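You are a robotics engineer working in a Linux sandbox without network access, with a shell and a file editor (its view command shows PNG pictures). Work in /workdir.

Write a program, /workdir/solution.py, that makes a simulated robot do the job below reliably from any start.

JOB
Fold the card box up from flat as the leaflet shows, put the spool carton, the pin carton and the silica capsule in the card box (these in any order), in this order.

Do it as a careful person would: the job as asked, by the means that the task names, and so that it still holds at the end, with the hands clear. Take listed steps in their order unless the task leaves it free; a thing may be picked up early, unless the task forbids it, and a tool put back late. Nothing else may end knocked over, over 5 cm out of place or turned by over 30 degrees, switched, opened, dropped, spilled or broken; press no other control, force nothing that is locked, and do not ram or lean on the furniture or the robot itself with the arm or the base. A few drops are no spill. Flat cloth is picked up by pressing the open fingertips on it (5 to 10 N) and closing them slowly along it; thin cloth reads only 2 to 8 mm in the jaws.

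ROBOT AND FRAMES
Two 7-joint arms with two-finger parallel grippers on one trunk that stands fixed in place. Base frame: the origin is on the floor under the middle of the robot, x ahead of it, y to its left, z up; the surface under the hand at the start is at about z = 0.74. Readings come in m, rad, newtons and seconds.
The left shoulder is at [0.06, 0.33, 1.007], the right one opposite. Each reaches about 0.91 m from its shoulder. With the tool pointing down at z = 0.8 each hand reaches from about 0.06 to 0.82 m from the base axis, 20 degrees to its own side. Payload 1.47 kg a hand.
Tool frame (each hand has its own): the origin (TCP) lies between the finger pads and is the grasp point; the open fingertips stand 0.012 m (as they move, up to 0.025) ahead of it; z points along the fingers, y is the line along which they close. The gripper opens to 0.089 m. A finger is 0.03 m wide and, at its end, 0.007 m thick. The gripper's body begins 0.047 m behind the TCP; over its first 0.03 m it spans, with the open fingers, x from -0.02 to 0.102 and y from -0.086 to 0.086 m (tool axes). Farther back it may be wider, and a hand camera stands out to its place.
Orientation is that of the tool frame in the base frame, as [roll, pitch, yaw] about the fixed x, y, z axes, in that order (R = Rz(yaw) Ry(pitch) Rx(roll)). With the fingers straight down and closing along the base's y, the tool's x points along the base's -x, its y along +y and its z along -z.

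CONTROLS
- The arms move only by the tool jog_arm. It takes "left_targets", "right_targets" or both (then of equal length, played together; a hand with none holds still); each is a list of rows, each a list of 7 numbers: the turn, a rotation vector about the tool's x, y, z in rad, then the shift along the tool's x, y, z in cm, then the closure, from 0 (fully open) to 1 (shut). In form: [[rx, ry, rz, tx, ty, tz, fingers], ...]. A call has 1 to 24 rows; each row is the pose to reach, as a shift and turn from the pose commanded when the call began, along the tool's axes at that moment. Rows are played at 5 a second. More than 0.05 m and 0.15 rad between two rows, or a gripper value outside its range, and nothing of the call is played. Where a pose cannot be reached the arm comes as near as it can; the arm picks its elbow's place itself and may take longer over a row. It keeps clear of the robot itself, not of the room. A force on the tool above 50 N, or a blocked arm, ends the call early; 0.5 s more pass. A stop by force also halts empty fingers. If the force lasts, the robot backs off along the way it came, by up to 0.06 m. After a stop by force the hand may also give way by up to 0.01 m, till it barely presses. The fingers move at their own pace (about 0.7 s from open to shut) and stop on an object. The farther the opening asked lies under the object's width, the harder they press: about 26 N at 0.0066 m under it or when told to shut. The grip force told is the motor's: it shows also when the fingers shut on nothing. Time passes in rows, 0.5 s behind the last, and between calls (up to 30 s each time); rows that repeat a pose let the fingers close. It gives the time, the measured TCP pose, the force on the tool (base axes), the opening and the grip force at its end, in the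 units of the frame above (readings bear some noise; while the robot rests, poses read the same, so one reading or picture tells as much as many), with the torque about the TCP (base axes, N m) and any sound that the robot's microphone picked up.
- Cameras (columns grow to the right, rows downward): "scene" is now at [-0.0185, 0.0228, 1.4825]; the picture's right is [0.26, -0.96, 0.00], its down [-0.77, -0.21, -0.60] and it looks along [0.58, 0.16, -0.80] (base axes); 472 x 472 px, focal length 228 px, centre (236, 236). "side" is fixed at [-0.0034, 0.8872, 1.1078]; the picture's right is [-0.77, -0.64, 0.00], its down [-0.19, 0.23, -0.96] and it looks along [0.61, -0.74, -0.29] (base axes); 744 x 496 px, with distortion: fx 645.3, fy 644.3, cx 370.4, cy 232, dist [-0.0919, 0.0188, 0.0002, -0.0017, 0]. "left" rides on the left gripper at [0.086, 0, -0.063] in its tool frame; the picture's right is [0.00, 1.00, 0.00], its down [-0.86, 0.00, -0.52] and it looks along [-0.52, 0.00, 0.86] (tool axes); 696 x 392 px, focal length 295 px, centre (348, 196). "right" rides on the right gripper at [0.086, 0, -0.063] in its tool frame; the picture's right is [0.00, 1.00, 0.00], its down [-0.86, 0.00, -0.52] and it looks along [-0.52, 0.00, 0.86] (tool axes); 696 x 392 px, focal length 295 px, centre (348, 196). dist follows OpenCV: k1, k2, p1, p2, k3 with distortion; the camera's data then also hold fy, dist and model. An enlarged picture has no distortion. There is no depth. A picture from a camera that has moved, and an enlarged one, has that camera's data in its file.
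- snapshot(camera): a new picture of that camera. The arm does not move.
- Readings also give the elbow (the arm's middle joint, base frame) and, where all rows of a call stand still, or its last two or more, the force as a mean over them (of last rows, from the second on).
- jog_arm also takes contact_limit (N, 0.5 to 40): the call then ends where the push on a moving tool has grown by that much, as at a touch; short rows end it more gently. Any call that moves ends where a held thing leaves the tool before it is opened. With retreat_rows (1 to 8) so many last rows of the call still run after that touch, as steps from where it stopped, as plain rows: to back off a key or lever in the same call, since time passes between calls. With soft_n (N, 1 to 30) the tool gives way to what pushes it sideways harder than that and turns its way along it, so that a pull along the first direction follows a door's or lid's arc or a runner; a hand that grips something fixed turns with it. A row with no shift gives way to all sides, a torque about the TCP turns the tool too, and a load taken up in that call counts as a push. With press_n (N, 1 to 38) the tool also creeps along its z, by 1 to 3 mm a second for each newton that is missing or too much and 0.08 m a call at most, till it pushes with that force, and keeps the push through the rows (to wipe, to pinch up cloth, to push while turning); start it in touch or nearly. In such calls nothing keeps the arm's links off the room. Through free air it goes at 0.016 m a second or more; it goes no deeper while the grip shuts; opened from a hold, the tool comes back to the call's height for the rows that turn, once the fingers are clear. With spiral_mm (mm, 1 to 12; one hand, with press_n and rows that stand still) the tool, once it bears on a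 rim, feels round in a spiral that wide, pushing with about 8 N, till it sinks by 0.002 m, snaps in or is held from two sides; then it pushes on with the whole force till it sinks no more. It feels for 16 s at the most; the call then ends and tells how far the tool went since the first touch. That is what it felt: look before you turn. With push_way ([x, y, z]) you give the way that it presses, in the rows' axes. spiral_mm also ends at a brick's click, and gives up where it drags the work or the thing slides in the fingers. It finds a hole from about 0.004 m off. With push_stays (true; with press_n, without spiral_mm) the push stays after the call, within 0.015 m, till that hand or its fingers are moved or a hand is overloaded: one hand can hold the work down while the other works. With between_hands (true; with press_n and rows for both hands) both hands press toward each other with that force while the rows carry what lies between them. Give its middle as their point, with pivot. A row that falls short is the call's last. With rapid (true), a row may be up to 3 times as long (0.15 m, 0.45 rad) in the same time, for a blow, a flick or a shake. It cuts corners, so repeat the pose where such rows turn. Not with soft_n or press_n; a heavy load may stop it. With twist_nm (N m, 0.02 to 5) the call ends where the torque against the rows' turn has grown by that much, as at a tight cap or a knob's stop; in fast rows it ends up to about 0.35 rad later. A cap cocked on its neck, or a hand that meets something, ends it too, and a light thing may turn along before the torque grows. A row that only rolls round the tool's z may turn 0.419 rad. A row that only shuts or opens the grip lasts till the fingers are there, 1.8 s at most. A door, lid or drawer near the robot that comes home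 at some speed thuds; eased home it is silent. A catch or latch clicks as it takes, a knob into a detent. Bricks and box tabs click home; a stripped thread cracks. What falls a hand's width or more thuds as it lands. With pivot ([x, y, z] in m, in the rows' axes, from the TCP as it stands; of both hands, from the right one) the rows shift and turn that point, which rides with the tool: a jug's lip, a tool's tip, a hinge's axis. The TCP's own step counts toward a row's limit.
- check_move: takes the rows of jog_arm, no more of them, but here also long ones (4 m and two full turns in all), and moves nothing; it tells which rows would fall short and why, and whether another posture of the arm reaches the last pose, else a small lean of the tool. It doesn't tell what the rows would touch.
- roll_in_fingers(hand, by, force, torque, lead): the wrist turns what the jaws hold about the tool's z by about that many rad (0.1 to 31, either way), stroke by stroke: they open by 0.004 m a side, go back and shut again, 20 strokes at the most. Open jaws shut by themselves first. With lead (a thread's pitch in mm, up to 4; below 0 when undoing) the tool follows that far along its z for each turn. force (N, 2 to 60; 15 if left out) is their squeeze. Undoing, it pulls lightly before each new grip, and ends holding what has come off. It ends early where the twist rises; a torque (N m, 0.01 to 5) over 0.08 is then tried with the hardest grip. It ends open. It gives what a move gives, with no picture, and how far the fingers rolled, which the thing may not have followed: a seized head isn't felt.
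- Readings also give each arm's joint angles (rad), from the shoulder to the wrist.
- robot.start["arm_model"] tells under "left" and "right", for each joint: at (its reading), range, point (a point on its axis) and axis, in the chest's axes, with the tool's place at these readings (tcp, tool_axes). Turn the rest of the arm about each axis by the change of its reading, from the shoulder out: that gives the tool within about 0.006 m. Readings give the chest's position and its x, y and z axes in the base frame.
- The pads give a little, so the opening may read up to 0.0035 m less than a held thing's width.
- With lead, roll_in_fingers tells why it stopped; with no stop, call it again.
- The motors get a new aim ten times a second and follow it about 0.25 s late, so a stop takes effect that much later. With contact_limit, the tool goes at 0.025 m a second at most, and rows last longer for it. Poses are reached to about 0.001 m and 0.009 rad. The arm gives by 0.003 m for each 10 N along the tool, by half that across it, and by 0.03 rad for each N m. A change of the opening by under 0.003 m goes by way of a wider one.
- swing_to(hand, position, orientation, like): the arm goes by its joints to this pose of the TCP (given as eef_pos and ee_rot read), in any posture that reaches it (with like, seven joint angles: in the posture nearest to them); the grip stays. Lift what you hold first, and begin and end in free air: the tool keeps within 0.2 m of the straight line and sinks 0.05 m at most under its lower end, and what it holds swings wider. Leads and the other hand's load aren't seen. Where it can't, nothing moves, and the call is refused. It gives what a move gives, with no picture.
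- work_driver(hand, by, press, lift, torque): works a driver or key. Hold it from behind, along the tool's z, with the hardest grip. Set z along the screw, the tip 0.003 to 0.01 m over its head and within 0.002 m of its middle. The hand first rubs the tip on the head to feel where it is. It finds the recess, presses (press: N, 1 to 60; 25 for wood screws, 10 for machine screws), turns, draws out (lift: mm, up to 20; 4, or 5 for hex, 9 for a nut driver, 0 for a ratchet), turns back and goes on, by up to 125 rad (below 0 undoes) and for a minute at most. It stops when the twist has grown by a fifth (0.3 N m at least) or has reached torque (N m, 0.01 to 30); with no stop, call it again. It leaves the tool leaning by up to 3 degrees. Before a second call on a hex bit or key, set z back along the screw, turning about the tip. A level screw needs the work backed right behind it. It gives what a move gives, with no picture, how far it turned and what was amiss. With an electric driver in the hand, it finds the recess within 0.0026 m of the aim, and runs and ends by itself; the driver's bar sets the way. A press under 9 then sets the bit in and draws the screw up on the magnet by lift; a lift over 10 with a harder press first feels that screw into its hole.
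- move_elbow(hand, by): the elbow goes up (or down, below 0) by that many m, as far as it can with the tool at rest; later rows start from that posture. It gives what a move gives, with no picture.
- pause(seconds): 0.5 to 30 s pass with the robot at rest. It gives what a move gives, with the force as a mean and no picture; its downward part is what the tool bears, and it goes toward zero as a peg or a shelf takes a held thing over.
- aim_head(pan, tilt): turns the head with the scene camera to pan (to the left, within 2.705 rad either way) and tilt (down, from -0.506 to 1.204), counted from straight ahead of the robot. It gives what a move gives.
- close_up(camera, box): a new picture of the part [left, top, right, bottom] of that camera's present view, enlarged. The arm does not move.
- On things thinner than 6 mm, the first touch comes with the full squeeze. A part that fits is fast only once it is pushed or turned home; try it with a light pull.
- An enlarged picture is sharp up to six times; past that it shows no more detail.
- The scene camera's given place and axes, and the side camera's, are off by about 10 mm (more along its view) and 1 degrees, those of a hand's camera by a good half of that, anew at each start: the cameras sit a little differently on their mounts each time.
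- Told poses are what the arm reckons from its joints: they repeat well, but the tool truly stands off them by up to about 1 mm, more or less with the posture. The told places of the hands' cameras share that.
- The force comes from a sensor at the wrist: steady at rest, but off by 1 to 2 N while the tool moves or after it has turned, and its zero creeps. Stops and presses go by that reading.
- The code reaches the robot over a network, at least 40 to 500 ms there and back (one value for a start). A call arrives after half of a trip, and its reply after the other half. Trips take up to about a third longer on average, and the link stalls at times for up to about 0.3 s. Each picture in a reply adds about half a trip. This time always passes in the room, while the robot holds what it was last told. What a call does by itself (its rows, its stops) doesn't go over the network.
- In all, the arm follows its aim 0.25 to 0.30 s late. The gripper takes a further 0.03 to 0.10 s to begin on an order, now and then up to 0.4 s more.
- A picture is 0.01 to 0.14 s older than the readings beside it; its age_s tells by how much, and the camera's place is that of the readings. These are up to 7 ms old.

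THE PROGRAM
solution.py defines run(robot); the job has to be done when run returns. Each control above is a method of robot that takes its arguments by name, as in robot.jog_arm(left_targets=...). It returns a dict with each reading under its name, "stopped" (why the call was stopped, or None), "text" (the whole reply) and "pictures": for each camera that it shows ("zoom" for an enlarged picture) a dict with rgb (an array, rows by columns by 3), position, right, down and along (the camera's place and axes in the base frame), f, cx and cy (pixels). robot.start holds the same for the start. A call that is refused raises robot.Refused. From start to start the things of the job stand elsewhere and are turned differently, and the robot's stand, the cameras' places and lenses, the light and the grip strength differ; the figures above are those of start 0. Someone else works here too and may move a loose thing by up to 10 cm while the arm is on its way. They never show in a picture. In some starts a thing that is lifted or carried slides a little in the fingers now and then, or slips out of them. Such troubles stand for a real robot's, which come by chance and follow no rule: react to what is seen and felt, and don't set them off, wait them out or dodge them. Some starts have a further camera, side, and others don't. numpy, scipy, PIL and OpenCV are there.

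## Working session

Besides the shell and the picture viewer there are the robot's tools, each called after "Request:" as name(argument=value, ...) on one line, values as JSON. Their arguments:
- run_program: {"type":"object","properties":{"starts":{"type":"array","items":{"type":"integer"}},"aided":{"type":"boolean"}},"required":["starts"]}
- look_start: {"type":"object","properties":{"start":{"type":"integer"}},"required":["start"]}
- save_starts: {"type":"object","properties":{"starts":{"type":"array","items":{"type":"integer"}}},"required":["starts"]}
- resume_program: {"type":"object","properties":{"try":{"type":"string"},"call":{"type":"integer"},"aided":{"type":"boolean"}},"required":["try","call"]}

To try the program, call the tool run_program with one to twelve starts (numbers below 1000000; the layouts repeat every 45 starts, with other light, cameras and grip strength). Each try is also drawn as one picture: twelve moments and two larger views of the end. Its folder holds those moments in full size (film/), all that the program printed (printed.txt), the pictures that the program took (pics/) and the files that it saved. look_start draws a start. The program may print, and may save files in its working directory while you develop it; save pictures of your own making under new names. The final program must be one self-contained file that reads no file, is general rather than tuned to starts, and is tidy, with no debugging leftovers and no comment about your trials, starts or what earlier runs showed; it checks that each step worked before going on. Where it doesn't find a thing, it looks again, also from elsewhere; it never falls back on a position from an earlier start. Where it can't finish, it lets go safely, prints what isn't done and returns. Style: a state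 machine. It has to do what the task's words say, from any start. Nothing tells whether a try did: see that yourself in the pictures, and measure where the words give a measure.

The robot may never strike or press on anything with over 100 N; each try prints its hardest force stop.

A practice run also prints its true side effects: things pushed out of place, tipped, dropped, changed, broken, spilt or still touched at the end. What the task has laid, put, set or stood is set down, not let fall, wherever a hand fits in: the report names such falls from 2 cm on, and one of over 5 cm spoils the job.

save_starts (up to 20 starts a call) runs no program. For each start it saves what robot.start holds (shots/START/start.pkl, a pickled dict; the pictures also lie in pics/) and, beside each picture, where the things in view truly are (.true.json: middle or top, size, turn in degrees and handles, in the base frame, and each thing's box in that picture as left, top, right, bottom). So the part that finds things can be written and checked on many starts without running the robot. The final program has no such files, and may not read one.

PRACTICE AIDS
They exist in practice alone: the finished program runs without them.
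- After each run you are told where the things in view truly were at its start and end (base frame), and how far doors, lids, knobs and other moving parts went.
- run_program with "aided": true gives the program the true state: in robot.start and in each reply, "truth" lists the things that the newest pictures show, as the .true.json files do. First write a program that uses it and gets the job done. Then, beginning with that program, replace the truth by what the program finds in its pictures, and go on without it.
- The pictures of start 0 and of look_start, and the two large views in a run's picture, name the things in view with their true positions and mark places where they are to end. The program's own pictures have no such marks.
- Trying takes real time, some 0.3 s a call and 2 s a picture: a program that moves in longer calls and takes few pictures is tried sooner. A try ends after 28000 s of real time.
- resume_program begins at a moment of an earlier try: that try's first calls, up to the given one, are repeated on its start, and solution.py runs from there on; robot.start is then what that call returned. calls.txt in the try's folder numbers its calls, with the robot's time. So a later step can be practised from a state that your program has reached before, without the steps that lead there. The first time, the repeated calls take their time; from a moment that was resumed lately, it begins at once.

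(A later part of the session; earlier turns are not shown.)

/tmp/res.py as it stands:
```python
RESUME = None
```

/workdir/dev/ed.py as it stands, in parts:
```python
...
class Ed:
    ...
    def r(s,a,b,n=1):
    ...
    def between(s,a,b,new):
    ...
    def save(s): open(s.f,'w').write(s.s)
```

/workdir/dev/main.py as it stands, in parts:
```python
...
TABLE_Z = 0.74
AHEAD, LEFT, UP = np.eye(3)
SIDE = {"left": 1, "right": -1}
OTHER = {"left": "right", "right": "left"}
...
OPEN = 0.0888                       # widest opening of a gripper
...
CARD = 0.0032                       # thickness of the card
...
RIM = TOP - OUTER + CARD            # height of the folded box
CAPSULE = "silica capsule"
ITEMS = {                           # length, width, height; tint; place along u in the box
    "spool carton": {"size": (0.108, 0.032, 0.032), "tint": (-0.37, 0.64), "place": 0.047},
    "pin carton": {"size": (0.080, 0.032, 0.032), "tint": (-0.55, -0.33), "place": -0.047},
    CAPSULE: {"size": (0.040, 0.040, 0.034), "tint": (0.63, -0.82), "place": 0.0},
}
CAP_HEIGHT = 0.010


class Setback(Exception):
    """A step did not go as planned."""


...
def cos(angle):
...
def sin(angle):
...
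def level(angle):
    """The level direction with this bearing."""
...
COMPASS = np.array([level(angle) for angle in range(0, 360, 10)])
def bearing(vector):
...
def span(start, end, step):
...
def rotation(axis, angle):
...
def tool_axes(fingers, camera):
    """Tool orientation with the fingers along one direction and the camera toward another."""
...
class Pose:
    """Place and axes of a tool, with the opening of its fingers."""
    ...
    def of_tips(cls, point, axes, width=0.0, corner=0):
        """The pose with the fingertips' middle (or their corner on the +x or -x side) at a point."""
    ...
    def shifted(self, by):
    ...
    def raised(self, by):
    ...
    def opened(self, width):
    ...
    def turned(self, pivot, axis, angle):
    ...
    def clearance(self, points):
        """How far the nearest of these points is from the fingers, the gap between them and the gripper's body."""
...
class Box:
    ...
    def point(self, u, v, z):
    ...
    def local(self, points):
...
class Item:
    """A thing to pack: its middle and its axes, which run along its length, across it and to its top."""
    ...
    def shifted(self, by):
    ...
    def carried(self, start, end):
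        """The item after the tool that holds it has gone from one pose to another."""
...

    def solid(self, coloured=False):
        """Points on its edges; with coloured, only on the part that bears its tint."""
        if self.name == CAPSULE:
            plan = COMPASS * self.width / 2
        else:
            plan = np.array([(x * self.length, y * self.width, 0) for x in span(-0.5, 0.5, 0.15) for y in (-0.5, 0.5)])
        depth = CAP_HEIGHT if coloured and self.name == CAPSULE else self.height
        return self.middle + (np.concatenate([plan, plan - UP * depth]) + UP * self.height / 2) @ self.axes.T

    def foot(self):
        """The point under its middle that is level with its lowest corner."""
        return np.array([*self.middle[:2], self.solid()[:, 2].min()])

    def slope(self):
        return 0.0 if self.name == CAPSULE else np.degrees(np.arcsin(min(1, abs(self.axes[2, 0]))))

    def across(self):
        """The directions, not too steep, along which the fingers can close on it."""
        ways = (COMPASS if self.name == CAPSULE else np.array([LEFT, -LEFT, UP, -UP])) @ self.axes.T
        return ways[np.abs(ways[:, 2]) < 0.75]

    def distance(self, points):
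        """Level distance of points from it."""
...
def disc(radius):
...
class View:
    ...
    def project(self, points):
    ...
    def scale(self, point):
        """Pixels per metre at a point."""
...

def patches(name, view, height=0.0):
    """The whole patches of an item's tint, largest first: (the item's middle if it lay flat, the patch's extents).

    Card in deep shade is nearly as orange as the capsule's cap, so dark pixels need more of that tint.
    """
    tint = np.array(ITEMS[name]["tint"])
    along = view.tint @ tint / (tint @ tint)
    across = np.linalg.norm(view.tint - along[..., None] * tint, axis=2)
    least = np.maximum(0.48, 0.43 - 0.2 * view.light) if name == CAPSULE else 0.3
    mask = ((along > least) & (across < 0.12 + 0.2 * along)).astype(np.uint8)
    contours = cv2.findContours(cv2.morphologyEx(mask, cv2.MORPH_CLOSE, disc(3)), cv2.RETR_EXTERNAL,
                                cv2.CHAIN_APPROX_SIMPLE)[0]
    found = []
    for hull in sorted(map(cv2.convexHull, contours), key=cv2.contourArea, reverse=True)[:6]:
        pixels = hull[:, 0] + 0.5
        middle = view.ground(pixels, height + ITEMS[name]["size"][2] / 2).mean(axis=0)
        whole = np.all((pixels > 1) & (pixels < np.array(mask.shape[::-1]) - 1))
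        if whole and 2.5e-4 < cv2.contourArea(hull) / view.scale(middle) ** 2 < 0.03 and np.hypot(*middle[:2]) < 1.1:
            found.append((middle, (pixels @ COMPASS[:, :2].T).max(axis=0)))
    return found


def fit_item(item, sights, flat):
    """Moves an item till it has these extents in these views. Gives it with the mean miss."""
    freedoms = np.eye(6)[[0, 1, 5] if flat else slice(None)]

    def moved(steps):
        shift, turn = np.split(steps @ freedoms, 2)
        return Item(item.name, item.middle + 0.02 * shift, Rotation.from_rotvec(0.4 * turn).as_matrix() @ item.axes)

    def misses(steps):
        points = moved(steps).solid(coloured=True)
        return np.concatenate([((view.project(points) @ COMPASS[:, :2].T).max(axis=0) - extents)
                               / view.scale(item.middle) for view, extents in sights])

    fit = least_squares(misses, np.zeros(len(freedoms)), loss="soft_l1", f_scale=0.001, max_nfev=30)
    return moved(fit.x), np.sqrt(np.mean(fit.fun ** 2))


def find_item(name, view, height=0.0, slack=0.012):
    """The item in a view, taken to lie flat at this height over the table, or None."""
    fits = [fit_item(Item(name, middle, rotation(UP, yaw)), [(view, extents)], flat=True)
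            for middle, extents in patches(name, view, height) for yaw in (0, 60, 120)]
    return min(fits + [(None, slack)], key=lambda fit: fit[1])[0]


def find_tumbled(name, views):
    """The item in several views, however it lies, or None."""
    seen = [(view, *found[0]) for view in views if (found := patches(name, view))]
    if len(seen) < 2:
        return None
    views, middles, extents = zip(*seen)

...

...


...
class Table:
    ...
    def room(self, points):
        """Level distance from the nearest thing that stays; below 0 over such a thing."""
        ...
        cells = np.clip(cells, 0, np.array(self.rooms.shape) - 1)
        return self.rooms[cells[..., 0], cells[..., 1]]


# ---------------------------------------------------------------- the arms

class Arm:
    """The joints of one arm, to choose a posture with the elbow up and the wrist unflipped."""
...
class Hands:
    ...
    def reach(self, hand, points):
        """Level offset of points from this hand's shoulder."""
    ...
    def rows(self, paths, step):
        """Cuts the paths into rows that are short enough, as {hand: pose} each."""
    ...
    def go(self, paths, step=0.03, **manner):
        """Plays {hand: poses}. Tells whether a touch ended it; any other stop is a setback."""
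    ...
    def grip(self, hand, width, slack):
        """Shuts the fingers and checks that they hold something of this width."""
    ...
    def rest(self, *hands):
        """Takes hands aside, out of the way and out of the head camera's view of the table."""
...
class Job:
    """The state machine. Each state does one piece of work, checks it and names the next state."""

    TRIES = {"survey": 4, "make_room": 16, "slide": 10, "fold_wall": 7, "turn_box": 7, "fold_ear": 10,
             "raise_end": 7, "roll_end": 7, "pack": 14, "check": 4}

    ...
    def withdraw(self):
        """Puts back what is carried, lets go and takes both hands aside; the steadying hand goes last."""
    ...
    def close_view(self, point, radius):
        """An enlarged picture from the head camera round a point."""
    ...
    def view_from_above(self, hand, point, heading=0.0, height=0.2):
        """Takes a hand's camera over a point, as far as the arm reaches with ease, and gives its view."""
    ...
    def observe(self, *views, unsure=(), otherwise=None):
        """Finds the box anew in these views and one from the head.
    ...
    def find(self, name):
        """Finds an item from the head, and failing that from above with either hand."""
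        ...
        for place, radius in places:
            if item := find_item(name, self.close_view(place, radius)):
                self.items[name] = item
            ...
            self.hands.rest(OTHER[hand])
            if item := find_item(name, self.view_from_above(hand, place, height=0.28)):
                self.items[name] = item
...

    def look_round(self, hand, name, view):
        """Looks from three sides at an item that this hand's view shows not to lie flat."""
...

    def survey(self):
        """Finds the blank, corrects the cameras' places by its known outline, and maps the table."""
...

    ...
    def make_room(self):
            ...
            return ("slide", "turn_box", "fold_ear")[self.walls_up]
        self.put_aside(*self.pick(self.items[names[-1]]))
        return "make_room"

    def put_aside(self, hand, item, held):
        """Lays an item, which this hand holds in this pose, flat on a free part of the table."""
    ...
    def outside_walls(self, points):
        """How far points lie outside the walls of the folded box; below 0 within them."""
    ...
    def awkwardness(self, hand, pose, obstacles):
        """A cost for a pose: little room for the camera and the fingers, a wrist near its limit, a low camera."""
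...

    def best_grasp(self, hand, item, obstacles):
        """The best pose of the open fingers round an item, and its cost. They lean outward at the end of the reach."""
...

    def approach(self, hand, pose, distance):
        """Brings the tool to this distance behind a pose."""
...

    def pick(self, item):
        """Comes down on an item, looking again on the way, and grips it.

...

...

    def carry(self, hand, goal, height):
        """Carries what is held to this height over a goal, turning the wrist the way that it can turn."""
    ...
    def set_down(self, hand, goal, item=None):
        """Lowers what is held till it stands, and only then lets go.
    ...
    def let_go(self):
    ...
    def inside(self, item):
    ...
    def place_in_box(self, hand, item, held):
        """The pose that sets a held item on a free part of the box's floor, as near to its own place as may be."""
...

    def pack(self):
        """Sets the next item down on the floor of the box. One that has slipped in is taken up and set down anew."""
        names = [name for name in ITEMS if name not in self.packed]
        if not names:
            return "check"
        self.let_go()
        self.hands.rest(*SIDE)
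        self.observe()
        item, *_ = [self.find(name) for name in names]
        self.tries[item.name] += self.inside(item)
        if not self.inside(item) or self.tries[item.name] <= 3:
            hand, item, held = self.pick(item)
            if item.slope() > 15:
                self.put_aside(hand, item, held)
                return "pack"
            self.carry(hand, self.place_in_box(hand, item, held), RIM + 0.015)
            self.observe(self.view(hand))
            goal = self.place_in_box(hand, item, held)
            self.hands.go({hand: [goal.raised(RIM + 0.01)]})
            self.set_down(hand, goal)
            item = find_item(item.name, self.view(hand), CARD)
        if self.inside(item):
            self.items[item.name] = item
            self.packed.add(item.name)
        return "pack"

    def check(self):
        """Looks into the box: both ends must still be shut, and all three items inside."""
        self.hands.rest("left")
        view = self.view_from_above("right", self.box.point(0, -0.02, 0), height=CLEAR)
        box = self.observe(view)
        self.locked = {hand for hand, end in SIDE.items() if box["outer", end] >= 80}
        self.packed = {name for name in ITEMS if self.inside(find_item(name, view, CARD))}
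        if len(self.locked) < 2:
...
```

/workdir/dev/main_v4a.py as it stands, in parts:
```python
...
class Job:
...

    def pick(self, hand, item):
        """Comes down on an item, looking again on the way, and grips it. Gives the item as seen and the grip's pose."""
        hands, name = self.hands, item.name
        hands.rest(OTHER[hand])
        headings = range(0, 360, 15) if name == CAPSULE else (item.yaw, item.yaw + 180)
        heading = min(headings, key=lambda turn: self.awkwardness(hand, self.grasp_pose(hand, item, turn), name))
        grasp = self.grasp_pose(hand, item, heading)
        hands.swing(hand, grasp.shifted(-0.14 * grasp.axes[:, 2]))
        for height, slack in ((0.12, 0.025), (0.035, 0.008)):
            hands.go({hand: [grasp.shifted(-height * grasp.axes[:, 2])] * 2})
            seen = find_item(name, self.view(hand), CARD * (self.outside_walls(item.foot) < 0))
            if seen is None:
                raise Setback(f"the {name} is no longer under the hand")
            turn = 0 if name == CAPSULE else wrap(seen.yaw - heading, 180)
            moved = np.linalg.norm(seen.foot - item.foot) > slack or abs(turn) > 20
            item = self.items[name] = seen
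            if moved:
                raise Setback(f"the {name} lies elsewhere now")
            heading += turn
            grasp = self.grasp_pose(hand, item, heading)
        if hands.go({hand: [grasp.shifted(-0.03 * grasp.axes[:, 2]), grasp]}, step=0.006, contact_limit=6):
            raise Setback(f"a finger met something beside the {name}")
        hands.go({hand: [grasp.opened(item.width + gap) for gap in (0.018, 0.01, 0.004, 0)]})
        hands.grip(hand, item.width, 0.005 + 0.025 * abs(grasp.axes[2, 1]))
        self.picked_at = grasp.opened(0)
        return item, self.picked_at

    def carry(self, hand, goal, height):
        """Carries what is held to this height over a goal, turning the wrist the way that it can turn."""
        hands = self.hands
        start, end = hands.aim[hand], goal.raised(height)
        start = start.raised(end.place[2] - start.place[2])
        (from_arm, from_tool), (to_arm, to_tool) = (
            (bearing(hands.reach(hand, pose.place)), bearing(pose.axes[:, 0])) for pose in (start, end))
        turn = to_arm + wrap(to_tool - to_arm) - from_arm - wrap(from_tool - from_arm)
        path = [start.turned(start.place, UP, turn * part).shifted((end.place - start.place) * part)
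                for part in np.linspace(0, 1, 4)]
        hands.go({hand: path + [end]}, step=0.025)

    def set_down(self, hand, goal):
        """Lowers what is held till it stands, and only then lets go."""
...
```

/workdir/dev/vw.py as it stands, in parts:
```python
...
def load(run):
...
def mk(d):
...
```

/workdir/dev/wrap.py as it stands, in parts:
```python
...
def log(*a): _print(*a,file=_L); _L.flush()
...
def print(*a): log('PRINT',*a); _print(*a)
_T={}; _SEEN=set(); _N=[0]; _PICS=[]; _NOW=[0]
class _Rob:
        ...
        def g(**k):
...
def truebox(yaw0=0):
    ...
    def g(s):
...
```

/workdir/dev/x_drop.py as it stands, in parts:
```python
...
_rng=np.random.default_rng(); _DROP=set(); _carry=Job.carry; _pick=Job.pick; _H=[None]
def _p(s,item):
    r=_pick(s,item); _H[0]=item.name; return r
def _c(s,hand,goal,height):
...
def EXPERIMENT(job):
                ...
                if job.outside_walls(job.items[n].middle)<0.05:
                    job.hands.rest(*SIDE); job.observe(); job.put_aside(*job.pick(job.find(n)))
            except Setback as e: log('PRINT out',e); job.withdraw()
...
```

```bash
cd /workdir && cp dev/main.py dev/main_v5a.py && cat dev/ed.py && python3 - <<'P'
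import sys; sys.path.insert(0,'dev')
from ed import Ed
e=Ed()
e.r('''CAP_HEIGHT = 0.010
''','''CAP_HEIGHT, WHITE = 0.010, (0.167, 0.125)   # the capsule bears its tint on the cap; the rest is white
''')
e.between('''    def solid(self, coloured=False):''','''    def foot(self):''','''    def solid(self, marked=False):
        """Points on its edges; with marked, only on the part by whose colour it is found."""
        top, bottom = self.height / 2, -self.height / 2
        if self.name == CAPSULE:
            plan = COMPASS * self.width / 2
            if marked:
                top, bottom = top - CAP_HEIGHT, bottom if self.axes[2, 2] < -0.999 else top
        else:
            plan = np.array([(x * self.length, y * self.width, 0) for x in span(-0.5, 0.5, 0.15) for y in (-0.5, 0.5)])
        return self.middle + np.concatenate([plan + UP * top, plan + UP * bottom]) @ self.axes.T

''')
e.r('''    def slope(self):''','''    def lies_flat(self):
        return abs(self.axes[2, 2]) > 0.999

    def slope(self):''')
e.r('''        ways = (COMPASS if self.name == CAPSULE else np.array([LEFT, -LEFT, UP, -UP])) @ self.axes.T
''','''        sides = [LEFT * cos(angle + off) + UP * sin(angle + off) for angle in range(0, 360, 90) for off in (0, -15, 15)]
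        ways = (COMPASS if self.name == CAPSULE else np.array(sides)) @ self.axes.T
''')
e.between('''def patches(name, view, height=0.0):''','''    contours = cv2.findContours''','''def tinted(name, view):
    """The pixels of an item's tint. Card in deep shade is nearly orange, so for the capsule dark ones need more."""
    tint = np.array(ITEMS[name]["tint"])
    along = view.tint @ tint / (tint @ tint)
    across = np.linalg.norm(view.tint - along[..., None] * tint, axis=2)
    least = np.maximum(0.48, 0.43 - 0.2 * view.light) if name == CAPSULE else 0.3
    return (along > least) & (across < 0.12 + 0.2 * along)


def patches(name, view, height=0.0, white=False):
    """The whole patches of an item's colour, largest first: (its middle if it lay flat, the patch's extents)."""
    mask = (np.linalg.norm(view.tint - WHITE, axis=2) < 0.08) & (view.light > -0.8) if white else tinted(name, view)
    mask = mask.astype(np.uint8)
''')
e.r('solid(coloured=True)','solid(marked=True)')
e.between('''def find_item(name, view, height=0.0, slack=0.012):''','''def find_tumbled''','''def find_item(name, view, table, height=0.0, slack=0.012):
    """The item in a view, taken to lie flat at this height over the table, or None.

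    A capsule that stands on its cap shows only white, so it is looked for only where the table was free.
    """
    for upturned in (False, True) if name == CAPSULE and table else (False,):
        fits = [fit_item(Item(name, middle, rotation(UP, yaw) @ rotation(AHEAD, 180 * upturned)), [(view, extents)])
                for middle, extents in patches(name, view, height, upturned)
                for yaw in (0, 60, 120) if not upturned or table.free(middle)]
        if item := min(fits + [(None, slack)], key=lambda fit: fit[1])[0]:
            return item
    return None


''')
e.r('def fit_item(item, sights, flat):','def fit_item(item, sights, flat=True):')
e.r('''        return self.rooms[cells[..., 0], cells[..., 1]]
''','''        return self.rooms[cells[..., 0], cells[..., 1]]

    def free(self, point):
        return point[0] > self.front and point[1] > self.right and self.room(point) > 0.015
''')
e.r('find_item(name, self.close_view(place, radius))','find_item(name, self.close_view(place, radius), self.table)')
e.r('find_item(name, self.view_from_above(hand, place, height=0.28))','find_item(name, self.view_from_above(hand, place, height=0.28), self.table)')
e.between('''    def look_round(self, hand, name, view):''','''    def survey(self):''','''    def inspect(self, item):
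        """Takes a hand over an item and looks closely, from three sides if it doesn't lie flat. Gives hand and item."""
        name, hand = item.name, "left" if item.middle[1] > 0.06 else "right"
        self.hands.rest(OTHER[hand])
        self.approach(hand, self.best_grasp(hand, item)[0], 0.12)
        view = self.view(hand)
        item = find_item(name, view, self.table, CARD * (self.outside_walls(item.middle) < 0), slack=0.0025)
        if item is None and (seen := patches(name, view)):
            place = seen[0][0]
            heading = bearing(self.hands.reach(hand, place))
            item = find_tumbled(name, [self.view_from_above(hand, place, heading + turn) for turn in (-80, 0, 80)])
        if item is None:
            raise Setback(f"the {name} is not to be made out under the hand")
        self.items[name] = item
        return hand, item

''')
e.r('''        self.put_aside(*self.pick(self.items[names[-1]]))
''','''        hand, item = self.inspect(self.items[names[-1]])
        self.put_aside(hand, *self.pick(hand, item))
''')
e.between('''    def best_grasp(self, hand, item, obstacles):''','''    def approach(''','''    def best_grasp(self, hand, item):
        """The best pose of the open fingers round an item, and its cost.

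        They lean outward at the end of the reach; where room is short, they open less and go less deep.
        """
        offset, obstacles = self.hands.reach(hand, item.middle), self.obstacles(item.name)
        lean = rotation(np.cross(offset, UP), np.clip((np.linalg.norm(offset) - 0.70) / 0.0036, 0, 40))
        shifts = {part * (item.length - item.width) for part in (0, -0.2, 0.2, -0.4, 0.4, -0.55, 0.55)}
        options = []
        for closing, shift, (gap, rise) in product(item.across(), shifts, GRASPS):
            fingers = closing * closing[2] - UP
            axes = lean @ tool_axes(fingers, np.cross(closing, fingers))
            tips = item.middle + shift * item.axes[:, 0] + rise * UP + 0.011 * axes[:, 2]
            pose = Pose.of_tips(tips, axes, item.width).opened(item.width + gap)
            if tips[2] > TABLE_Z + 0.01:
                options.append((pose, self.awkwardness(hand, pose, obstacles) + 30 * (abs(shift) - gap) + 200 * rise))
        return min(options, key=lambda option: option[1])

''')
e.r('''

class Setback(Exception):''','''GRASPS = ((0.028, 0.008), (0.014, 0.008), (0.012, 0.014))   # opening beyond an item's width; height over its middle


class Setback(Exception):''')
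e.between('''    def pick(self, item):''','''    def carry(self, hand''','''    def pick(self, hand, item):
        """Comes down on an item, looking again on the way, and grips it.

        Gives the item and the tool's pose, both as they are once the fingers are turned to close level.
        """
        hands, name, flat = self.hands, item.name, item.lies_flat()
        grasp = self.best_grasp(hand, item)[0]
        if grasp.clearance(self.obstacles(name)) < 0.002:
            self.draw_clear(hand, item)
            raise Setback(f"the {name} had to be drawn clear first")
        self.approach(hand, grasp, 0.035 if flat else 0.08)
        if flat:
            again = find_item(name, self.view(hand), self.table, item.foot()[2] - TABLE_Z)
            if again is None or np.linalg.norm(again.middle - item.middle) > 0.01:
                raise Setback(f"the {name} lies elsewhere now")
        if hands.go({hand: [grasp]}, step=0.006, contact_limit=6):
            raise Setback(f"a finger met something beside the {name}")
        closing, gap = grasp.axes[:, 1], grasp.width - item.width
        hands.go({hand: [grasp.opened(item.width + gap * part) for part in (0.65, 0.35, 0.15, 0)]})
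        hands.grip(hand, item.width, 0.005 + 0.025 * abs(closing[2]) if flat else 0.012)
        self.picked_at = grasp.opened(0)
        held = self.picked_at.turned(item.middle, np.cross(UP, closing), np.degrees(np.arcsin(closing[2])))
        return item if flat else item.carried(grasp, held), held

    def draw_clear(self, hand, item):
        """Draws an item with the shut fingertips to where the fingers can get round it."""
        hands, obstacles = self.hands, self.obstacles(item.name)

        def cost(way):
            scraping = sum(max(0, -item.shifted(way * part).distance(obstacles).min()) for part in (0.3, 0.6, 1))
            return 1000 * scraping + self.best_grasp(hand, item.shifted(way))[1]

        way = min((length * way for length in (0.018, 0.04) for way in COMPASS[::3]), key=cost)
        top = min((Pose.of_tips(item.middle + UP * item.height / 2, tool_axes(-UP, camera)) for camera in COMPASS),
                  key=lambda pose: self.awkwardness(hand, pose, obstacles))
        self.approach(hand, top, 0.05)
        if hands.go({hand: [top.raised(-0.008)]}, step=0.004, contact_limit=3):
            hands.go({hand: [hands.aim[hand]] * 3 + [hands.aim[hand].shifted(1.2 * way)]}, step=0.004, press_n=6)
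        hands.rise(hand)

''')
e.between('''    def pack(self):''','''    def check(self):''','''    def pack(self):
        """Sets an item down on the floor of the box.

        One that has slipped in is taken up and set down anew, unless the fingers don't get round it there.
        """
        names = [name for name in ITEMS if name not in self.packed]
        if not names:
            return "check"
        self.let_go()
        self.hands.rest(*SIDE)
        self.observe()
        hand, item = self.inspect(min(map(self.find, names), key=lambda item: self.tries[item.name] // 6))
        self.tries[item.name] += self.outside_walls(item.middle) < 0
        if not self.inside(item) or self.tries[item.name] <= 4:
            item, held = self.pick(hand, item)
            if item.slope() > 15:
                self.put_aside(hand, item, held)
                return "pack"
            self.carry(hand, self.place_in_box(hand, item, held), RIM + 0.015)
            self.observe(self.view(hand))
            goal = self.place_in_box(hand, item, held)
            self.hands.go({hand: [goal.raised(RIM + 0.01)]})
            self.set_down(hand, goal)
            item = find_item(item.name, self.view(hand), self.table, CARD)
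        if self.inside(item):
            self.items[item.name] = item
            self.packed.add(item.name)
        return "pack"

''')
e.r('self.inside(find_item(name, view, CARD))','self.inside(find_item(name, view, self.table, CARD))')
e.r('"pack": 14','"pack": 24')
e.save()
P
sed -i 's/def _p(s,item):/def _p(s,hand,item):/; s/r=_pick(s,item)/r=_pick(s,hand,item)/; s/job.put_aside(\*job.pick(job.find(n)))/h,it=job.inspect(job.find(n)); job.put_aside(h,*job.pick(h,it))/' dev/x_drop.py; python3 -m py_compile dev/main.py; ls dev
```

```text
import sys
class Ed:
    def __init__(s,f='/workdir/dev/main.py'): s.f=f; s.s=open(f).read()
    def r(s,a,b,n=1):
        assert s.s.count(a)==n,(s.s.count(a),a); s.s=s.s.replace(a,b); return s
    def between(s,a,b,new):
        assert s.s.count(a)==1,(s.s.count(a),a); i=s.s.index(a); j=s.s.index(b,i+1); s.s=s.s[:i]+new+s.s[j:]; return s
    def save(s): open(s.f,'w').write(s.s)
__pycache__
col.py
e1.py
e2.py
e3.py
ed.py
im.py
k.py
k2.py
lg.sh
lib.py
m.png
m1.png
m2.png
main.py
main_v4a.py
main_v5a.py
mont.py
mv.sh
r.py
rect.py
summ.py
top.py
vw.py
wrap.py
x1.py
x2.py
x3.py
x_drop.py
```

```bash
cd /workdir && python3 - <<'P'
import sys; sys.path.insert(0,'dev')
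from ed import Ed
e=Ed()
e.between('''        top, bottom = self.height / 2, -self.height / 2''','''    def foot(self):''','''        levels = [-self.height / 2, self.height / 2]
        if self.name == CAPSULE:
            plan = COMPASS * self.width / 2
            if marked:
                levels[1 if self.axes[2, 2] < -0.999 else 0] = self.height / 2 - CAP_HEIGHT
        else:
            plan = np.array([(x * self.length, y * self.width, 0) for x in span(-0.5, 0.5, 0.15) for y in (-0.5, 0.5)])
        return self.middle + np.concatenate([plan + UP * z for z in levels]) @ self.axes.T

''').save()
P
cat > dev/job.py <<'P'
"""offline Job from states.pkl"""
import sys,pickle,glob,numpy as np
sys.path.insert(0,'/workdir/dev')
import main as M
_CL={c.__name__:c for c in(M.Box,M.Item,M.Table,M.Camera,M.Pose,M.View)}
def dec(o):
    if type(o) is tuple and len(o)==3 and isinstance(o[0],str) and o[0]=='OBJ':
        x=object.__new__(_CL[o[1]]); x.__dict__.update(dec(o[2])); return x
    if type(o) is dict: return {k:dec(v) for k,v in o.items()}
    return o
def states(run):
    f=open(glob.glob(f'/workdir/runs/{run}')[0]+'/states.pkl','rb')
    while True:
        try: yield pickle.load(f)
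        except EOFError: return
def job(run,sel):
    x=next(x for x in states(run) if sel in x[:2]); d=dec(x[2])
    j=object.__new__(M.Job); j.__dict__.update(d['job']); h=j.hands=object.__new__(M.Hands); h.__dict__.update(d['hands'])
    h.arms={k:M.Arm(d['model']['arm_model'][k],d['model']['chest position']) for k in M.SIDE}; return j
P
python3 - <<'P'
import sys,time; sys.path.insert(0,'dev')
import vw,job,numpy as np,main as M
np.set_printoptions(precision=3,suppress=True,linewidth=200)
j=job.job('034_start17',373); b=j.box
for u in np.arange(-0.084,-0.04,0.004):
    it=M.Item('pin carton',b.point(u,0,0.0192),M.rotation(M.UP,b['yaw'])); t=time.time(); g,c=j.best_grasp('right',it)
    print(round(u,3),'cost',round(c,2),'clear',round(g.clearance(j.obstacles(it.name))*1e3,1),'lean',round(g.axes[2,1],2),'w',round(g.width,3),'z',round(g.place[2]-.74,3),round(time.time()-t,2))
for v in np.arange(0,0.045,0.005):
    it=M.Item(M.CAPSULE,b.point(0,v,0.0202),M.rotation(M.UP,b['yaw'])); t=time.time(); g,c=j.best_grasp('right',it)
    print('caps',round(v,3),'cost',round(c,2),'clear',round(g.clearance(j.obstacles(it.name))*1e3,1),'lean',round(g.axes[2,1],2),'w',round(g.width,3),'z',round(g.place[2]-.74,3),round(time.time()-t,2))
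for run in ['034_start34','034_start17']:
    j=job.job(run,'pack'); k=0
    for d in vw.load(run):
        t=d['T'].get('silica capsule')
        if t and t['tilt']==180:
            v=vw.mk(d); r=[M.find_item(M.CAPSULE,v,j.table,t['centre'][2]-.757,s) for s in(0.012,0.0025,0.0015)]
            print(run,d['n'],d['cam'],[x and ((x.middle-t['centre'])*1e3).round(1).tolist()+[round(x.axes[2,2])] for x in r]); k+=1
            if k>8: break
P
```

```text
-0.084 cost 13.69 clear -15.0 lean 0.0 w 0.06 z 0.041 0.03
-0.08 cost 13.69 clear -15.0 lean 0.0 w 0.06 z 0.041 0.03
-0.076 cost 13.69 clear -15.0 lean 0.0 w 0.06 z 0.041 0.03
-0.072 cost 13.69 clear -15.0 lean 0.0 w 0.06 z 0.041 0.03
-0.068 cost 6.84 clear 2.1 lean 0.26 w 0.044 z 0.046 0.03
-0.064 cost 6.65 clear 4.0 lean 0.26 w 0.044 z 0.046 0.03
-0.06 cost 6.16 clear 3.0 lean 0.26 w 0.044 z 0.046 0.03
-0.056 cost 3.64 clear 2.4 lean 0.0 w 0.044 z 0.047 0.03
-0.052 cost 2.39 clear 2.3 lean 0.0 w 0.046 z 0.041 0.03
-0.048 cost 1.99 clear 6.3 lean 0.0 w 0.046 z 0.041 0.03
-0.044 cost 1.59 clear 10.3 lean 0.0 w 0.046 z 0.041 0.03
caps 0.0 cost 1.21 clear 9.8 lean 0.0 w 0.068 z 0.041 0.03
caps 0.005 cost 1.42 clear 12.3 lean 0.0 w 0.054 z 0.041 0.02
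caps 0.01 cost 1.89 clear 7.3 lean 0.0 w 0.054 z 0.041 0.02
caps 0.015 cost 2.39 clear 2.3 lean 0.0 w 0.054 z 0.041 0.02
caps 0.02 cost 12.46 clear -0.6 lean 0.0 w 0.054 z 0.041 0.03
caps 0.025 cost 12.63 clear -6.4 lean 0.0 w 0.068 z 0.041 0.02
caps 0.03 cost 12.85 clear -4.4 lean 0.0 w 0.054 z 0.041 0.02
caps 0.035 cost 12.83 clear -8.4 lean 0.0 w 0.068 z 0.041 0.02
caps 0.04 cost 12.88 clear -7.9 lean 0.0 w 0.068 z 0.041 0.02
034_start34 654 scene [[1.8, -1.3, -0.0, -1], None, None]
034_start34 655 scene [[1.0, -1.7, -0.0, -1], None, None]
034_start34 656 scene [None, None, None]
034_start34 657 scene [[1.2, -1.4, -0.0, -1], None, None]
034_start34 659 left [None, None, None]
034_start34 662 right [None, None, None]
034_start34 664 right [None, None, None]
034_start34 667 left [None, None, None]
034_start34 669 left [None, None, None]
034_start17 430 scene [[4.8, 0.3, -0.0, -1], None, None]
034_start17 431 scene [None, None, None]
034_start17 432 scene [None, None, None]
034_start17 433 scene [[4.6, 0.1, -0.0, -1], None, None]
034_start17 435 left [[-0.5, -0.3, -0.0, -1], [-0.5, -0.3, -0.0, -1], None]
034_start17 438 right [None, None, None]
034_start17 440 right [[-2.1, 2.4, -0.0, -1], None, None]
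034_start17 443 left [[-0.4, -3.3, -0.0, -1], None, None]
034_start17 445 left [None, None, None]
```

```bash
cd /workdir && python3 - <<'P'
import sys,time; sys.path.insert(0,'dev')
import vw,job,numpy as np,main as M,cv2
ims=[]
for run,ns in [('034_start34',(655,664,669)),('034_start17',(430,435,440,443))]:
    for d in vw.load(run):
        if d['n'] in ns:
            t=d['T'].get('silica capsule'); v=vw.mk(d); c=np.array(t['centre']); p=v.project(c).astype(int); r=int(v.scale(c)*0.05)
            m=((np.linalg.norm(v.tint-M.WHITE,axis=2)<0.08)&(v.light>-0.8))
            a=v.rgb[...,::-1]; b=np.dstack([m*255,m*255,np.maximum(m,M.tinted(M.CAPSULE,v))*255]).astype(np.uint8)
            cc=np.clip(np.dstack([v.tint[...,1]*400+100,v.light*100+120,v.tint[...,0]*400+100]),0,255).astype(np.uint8)
            f=lambda x:cv2.resize(x[max(0,p[1]-r):p[1]+r,max(0,p[0]-r):p[0]+r],(170,170),interpolation=0)
            ims.append(np.vstack([f(a),f(b),f(cc)]))
cv2.imwrite('dev/m.png',np.hstack(ims))
P
```

```text
(no output)
```

View /workdir/dev/m.png

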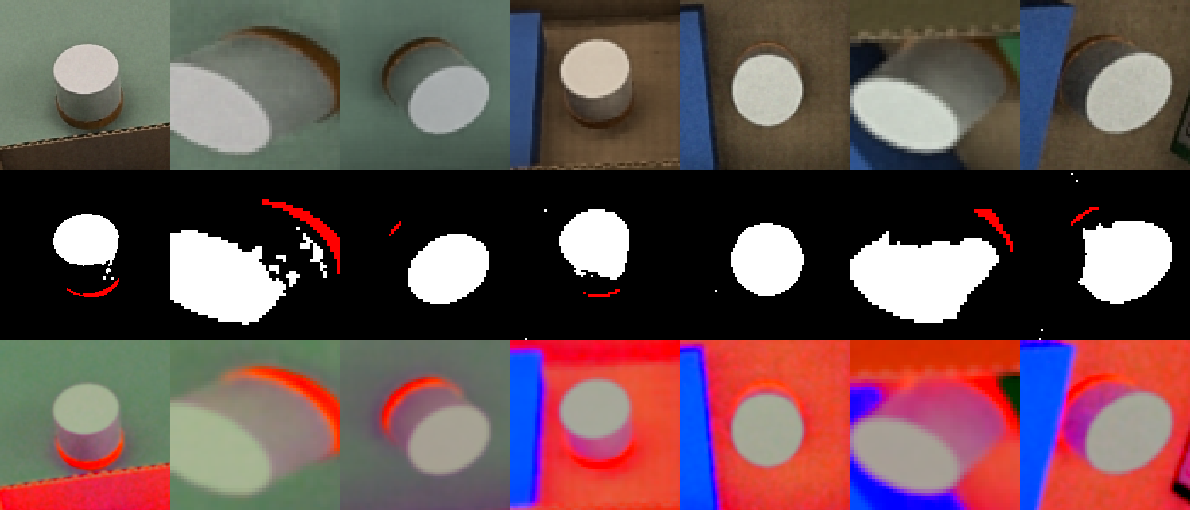

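```bash
cd /workdir && python3 - <<'P'
import sys; sys.path.insert(0,'dev')
from ed import Ed
e=Ed()
e.between('''    def solid(self, marked=False):''','''    def foot(self):''','''    def solid(self):
        """Points on its edges."""
        if self.name == CAPSULE:
            plan = COMPASS * self.width / 2
        else:
            plan = np.array([(x * self.length, y * self.width, 0) for x in span(-0.5, 0.5, 0.15) for y in (-0.5, 0.5)])
        return self.middle + np.concatenate([plan + UP * self.height / 2, plan - UP * self.height / 2]) @ self.axes.T

    def coloured(self):
        """Points on the part by whose colour it is found: of the capsule the cap, or the base if that faces up."""
        if self.name != CAPSULE:
            return self.solid()
        top, base = np.split(self.solid(), 2)
        if self.axes[2, 2] < -0.999:
            return base - 0.0015 * COMPASS @ self.axes.T
        return np.concatenate([top, top - CAP_HEIGHT * self.axes[:, 2]])

''')
e.r('moved(steps).solid(marked=True)','moved(steps).coloured()')
e.between('''def patches(name, view, height=0.0, white=False):''','''    contours = cv2.findContours''','''def white(view):
    """The pixels of white faces that are lit from above."""
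    return (np.linalg.norm(view.tint - WHITE, axis=2) < 0.08) & (view.light > cv2.dilate(view.light, disc(20)) - 0.3)


def patches(name, view, height=0.0, upturned=False):
    """The whole patches of an item's colour, largest first: (its middle if it lay flat, the patch's extents)."""
    mask = (white(view) if upturned else tinted(name, view)).astype(np.uint8)
''')
e.r('reverse=True)[:6]:','reverse=True):')
e.r('''            found.append((middle, (pixels @ COMPASS[:, :2].T).max(axis=0)))
    return found''','''            found.append((middle, (pixels @ COMPASS[:, :2].T).max(axis=0)))
    return found[:10]''')
e.r('''        if item := min(fits + [(None, slack)], key=lambda fit: fit[1])[0]:''','''        if item := min(fits + [(None, 0.003 if upturned else slack)], key=lambda fit: fit[1])[0]:''')
e.save()
P
cat > dev/t_white.py <<'P'
import sys,time,glob,os; sys.path.insert(0,'dev')
import vw,job,numpy as np,main as M
from multiprocessing import Pool
np.set_printoptions(precision=3,suppress=True,linewidth=200)
def f(run):
    out=[]; j=job.job(run,'pack'); k=0; n=0
    for d in vw.load(run):
        t=d['T'].get('silica capsule')
        if not t or d['n']>460 and t['tilt']!=180: continue
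        if t['tilt']==180:
            k+=1
            if k>9: continue
        v=vw.mk(d); n+=1
        for m,e in M.patches(M.CAPSULE,v,0,True):
            if j.table.free(m):
                it,miss=M.fit_item(M.Item(M.CAPSULE,m,M.rotation(M.AHEAD,180)),[(v,e)])
                if miss<0.004: out.append((d['n'],d['cam'],t['tilt'],round(miss*1e3,1).item(),round(np.linalg.norm(it.middle-t['centre'])*1e3)))
    return run,n,out
if __name__=='__main__':
    for r in Pool(4).map(f,[os.path.basename(p) for p in sorted(glob.glob('runs/03[34]*'))]): print(*r)
P
nproc; time python3 dev/t_white.py
```

```text
2
033_start1003 117 [(36, 'scene', 0, 3.3, 52), (41, 'scene', 0, 3.9, 148), (160, 'scene', 0, 3.8, 250), (168, 'scene', 0, 3.4, 251), (293, 'left', 0, 3.6, 594), (339, 'right', 0, 1.9, 88), (340, 'scene', 0, 3.5, 284)]
033_start1038 123 [(34, 'left', 0, 3.2, 736), (36, 'left', 0, 3.6, 663), (313, 'scene', 0, 3.7, 470), (353, 'right', 0, 1.4, 91)]
033_start2021 117 [(36, 'scene', 0, 2.8, 286), (291, 'left', 0, 3.2, 723), (297, 'scene', 0, 3.9, 365), (337, 'right', 0, 1.8, 90)]
033_start3029 144 [(7, 'left', 0, 3.0, 750), (188, 'scene', 0, 3.1, 184), (220, 'scene', 0, 3.2, 264), (228, 'scene', 0, 2.0, 266), (240, 'scene', 0, 3.1, 253), (331, 'scene', 0, 3.6, 253), (359, 'scene', 0, 3.5, 343), (374, 'right', 0, 3.5, 125), (388, 'right', 0, 3.7, 125), (413, 'right', 0, 3.5, 92)]
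033_start4034 129 [(74, 'scene', 0, 2.7, 475), (76, 'scene', 0, 3.5, 464), (80, 'scene', 0, 2.7, 475), (323, 'left', 0, 3.7, 618), (369, 'right', 0, 1.3, 89)]
033_start5011 139 [(36, 'left', 0, 3.3, 675), (53, 'scene', 0, 2.1, 177), (58, 'scene', 0, 3.5, 318), (183, 'scene', 0, 3.6, 451), (215, 'scene', 0, 4.0, 489), (320, 'left', 0, 3.8, 842), (397, 'right', 0, 1.8, 90)]
034_start17 155 [(51, 'left', 0, 3.5, 833), (75, 'scene', 0, 3.1, 190), (87, 'scene', 0, 3.1, 272), (430, 'scene', 180, 0.2, 4), (433, 'scene', 180, 0.3, 4), (435, 'left', 180, 0.3, 3), (440, 'right', 180, 0.5, 4), (443, 'left', 180, 0.3, 4), (445, 'left', 180, 0.2, 4)]
034_start21 155 [(43, 'scene', 0, 3.1, 650), (47, 'scene', 0, 2.9, 649), (166, 'scene', 0, 3.4, 650), (178, 'scene', 0, 3.4, 650), (186, 'scene', 0, 3.0, 650), (189, 'scene', 0, 3.1, 650), (198, 'scene', 0, 2.9, 649), (278, 'scene', 0, 3.8, 651), (319, 'scene', 0, 3.5, 470)]
034_start3 155 [(36, 'left', 0, 3.5, 662), (53, 'scene', 0, 3.1, 393), (350, 'right', 0, 3.4, 136)]
034_start34 168 [(77, 'scene', 0, 2.3, 206), (172, 'scene', 0, 4.0, 696), (192, 'scene', 0, 3.0, 412), (200, 'scene', 0, 3.5, 411), (379, 'scene', 0, 3.3, 566), (394, 'right', 0, 3.5, 110), (407, 'right', 0, 3.4, 404), (422, 'right', 0, 3.8, 373), (451, 'scene', 78, 3.7, 43), (454, 'right', 78, 2.3, 42), (457, 'right', 78, 1.8, 34), (459, 'right', 78, 2.2, 38), (654, 'scene', 180, 0.3, 2), (655, 'scene', 180, 0.3, 2), (657, 'scene', 180, 0.3, 2), (669, 'left', 180, 0.4, 3)]
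real	1m3.813s
user	2m0.669s
sys	0m2.286s
```

```bash
cd /workdir && sed -i 's/0.003 if upturned else slack/0.001 if upturned else slack/' dev/main.py && cat > dev/x_drop.py <<'P'

# ======================= drop experiment =======================
_rng=np.random.default_rng(); _DROP=set(); _carry=Job.carry; _pick=Job.pick; _H=[None]
def _p(s,hand,item):
    r=_pick(s,hand,item); _H[0]=item.name; return r
def _c(s,hand,goal,height):
    if _H[0] in _DROP and s.outside_walls(goal.place)<0 and s.outside_walls(s.hands.aim[hand].place)>0.05:
        _DROP.discard(_H[0]); go=s.hands.go; got=[]
        s.hands.go=lambda p,step: got.extend(r[hand] for r in s.hands.rows(p,0.003))
        _carry(s,hand,goal,height); del s.hands.go
        d=_rng.uniform(-0.03,0.04); i=next(i for i,p in enumerate(got) if s.outside_walls(p.place)<d)
        s.hands.holding[hand]=None
        try: go({hand:got[i%8:i+1:8]+[p.opened(OPEN) for p in got[i+8::8]+[got[-1]]*2]})
        except Setback: pass
        raise Setback(f'DROP {_H[0]} d={d:.3f}')
    _carry(s,hand,goal,height)
Job.carry=_c; Job.pick=_p
def EXPERIMENT(job):
    N=5
    for rnd in range(N):
        _DROP.update(ITEMS); job.run()
        log('PRINT ROUND',[(n[:3],np.round(truebox().local(np.array(_T[n]['centre']))*1e3).tolist(),_T[n]['tilt']) for n in ITEMS])
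        if rnd==N-1 or len(job.locked)<2 or len(job.packed)<3: break
        _DROP.clear(); _S[0]='out'
        for n in [CAPSULE]*3+['pin carton','spool carton']*2:
            try:
                if job.outside_walls(job.items[n].middle)<0.05:
                    job.hands.rest(*SIDE); job.observe(); h,it=job.inspect(job.find(n)); job.put_aside(h,*job.pick(h,it))
            except Setback as e: log('PRINT out',e); job.withdraw()
        job.packed=set(); job.tries=Counter(); Job.survey=lambda s:'pack'
_print=lambda *a,**k: __import__('builtins').print(*a,**k) if k else None
P
cat > dev/lg2.sh <<'P'
#!/bin/bash
cd /workdir; dev/lg.sh $1 2>&1 | tr -d '\n' | sed 's/  */ /g; s/PRINT pack: /|/g; s/PRINT ROUND/\nROUND/g; s/== /\n== /g; s/PRINT The box is folded and holds the spool carton, the pin carton and the silica capsule./DONE/g; s/had to be drawn clear first/drawn/g; s/the //g; s/ carton//g; s/silica //g; s/\.0,/,/g; s/\.0\]/]/g'; echo
P
chmod +x dev/lg2.sh; ./b.sh - 0 dev/x_drop.py
```

```text
(no output)
```

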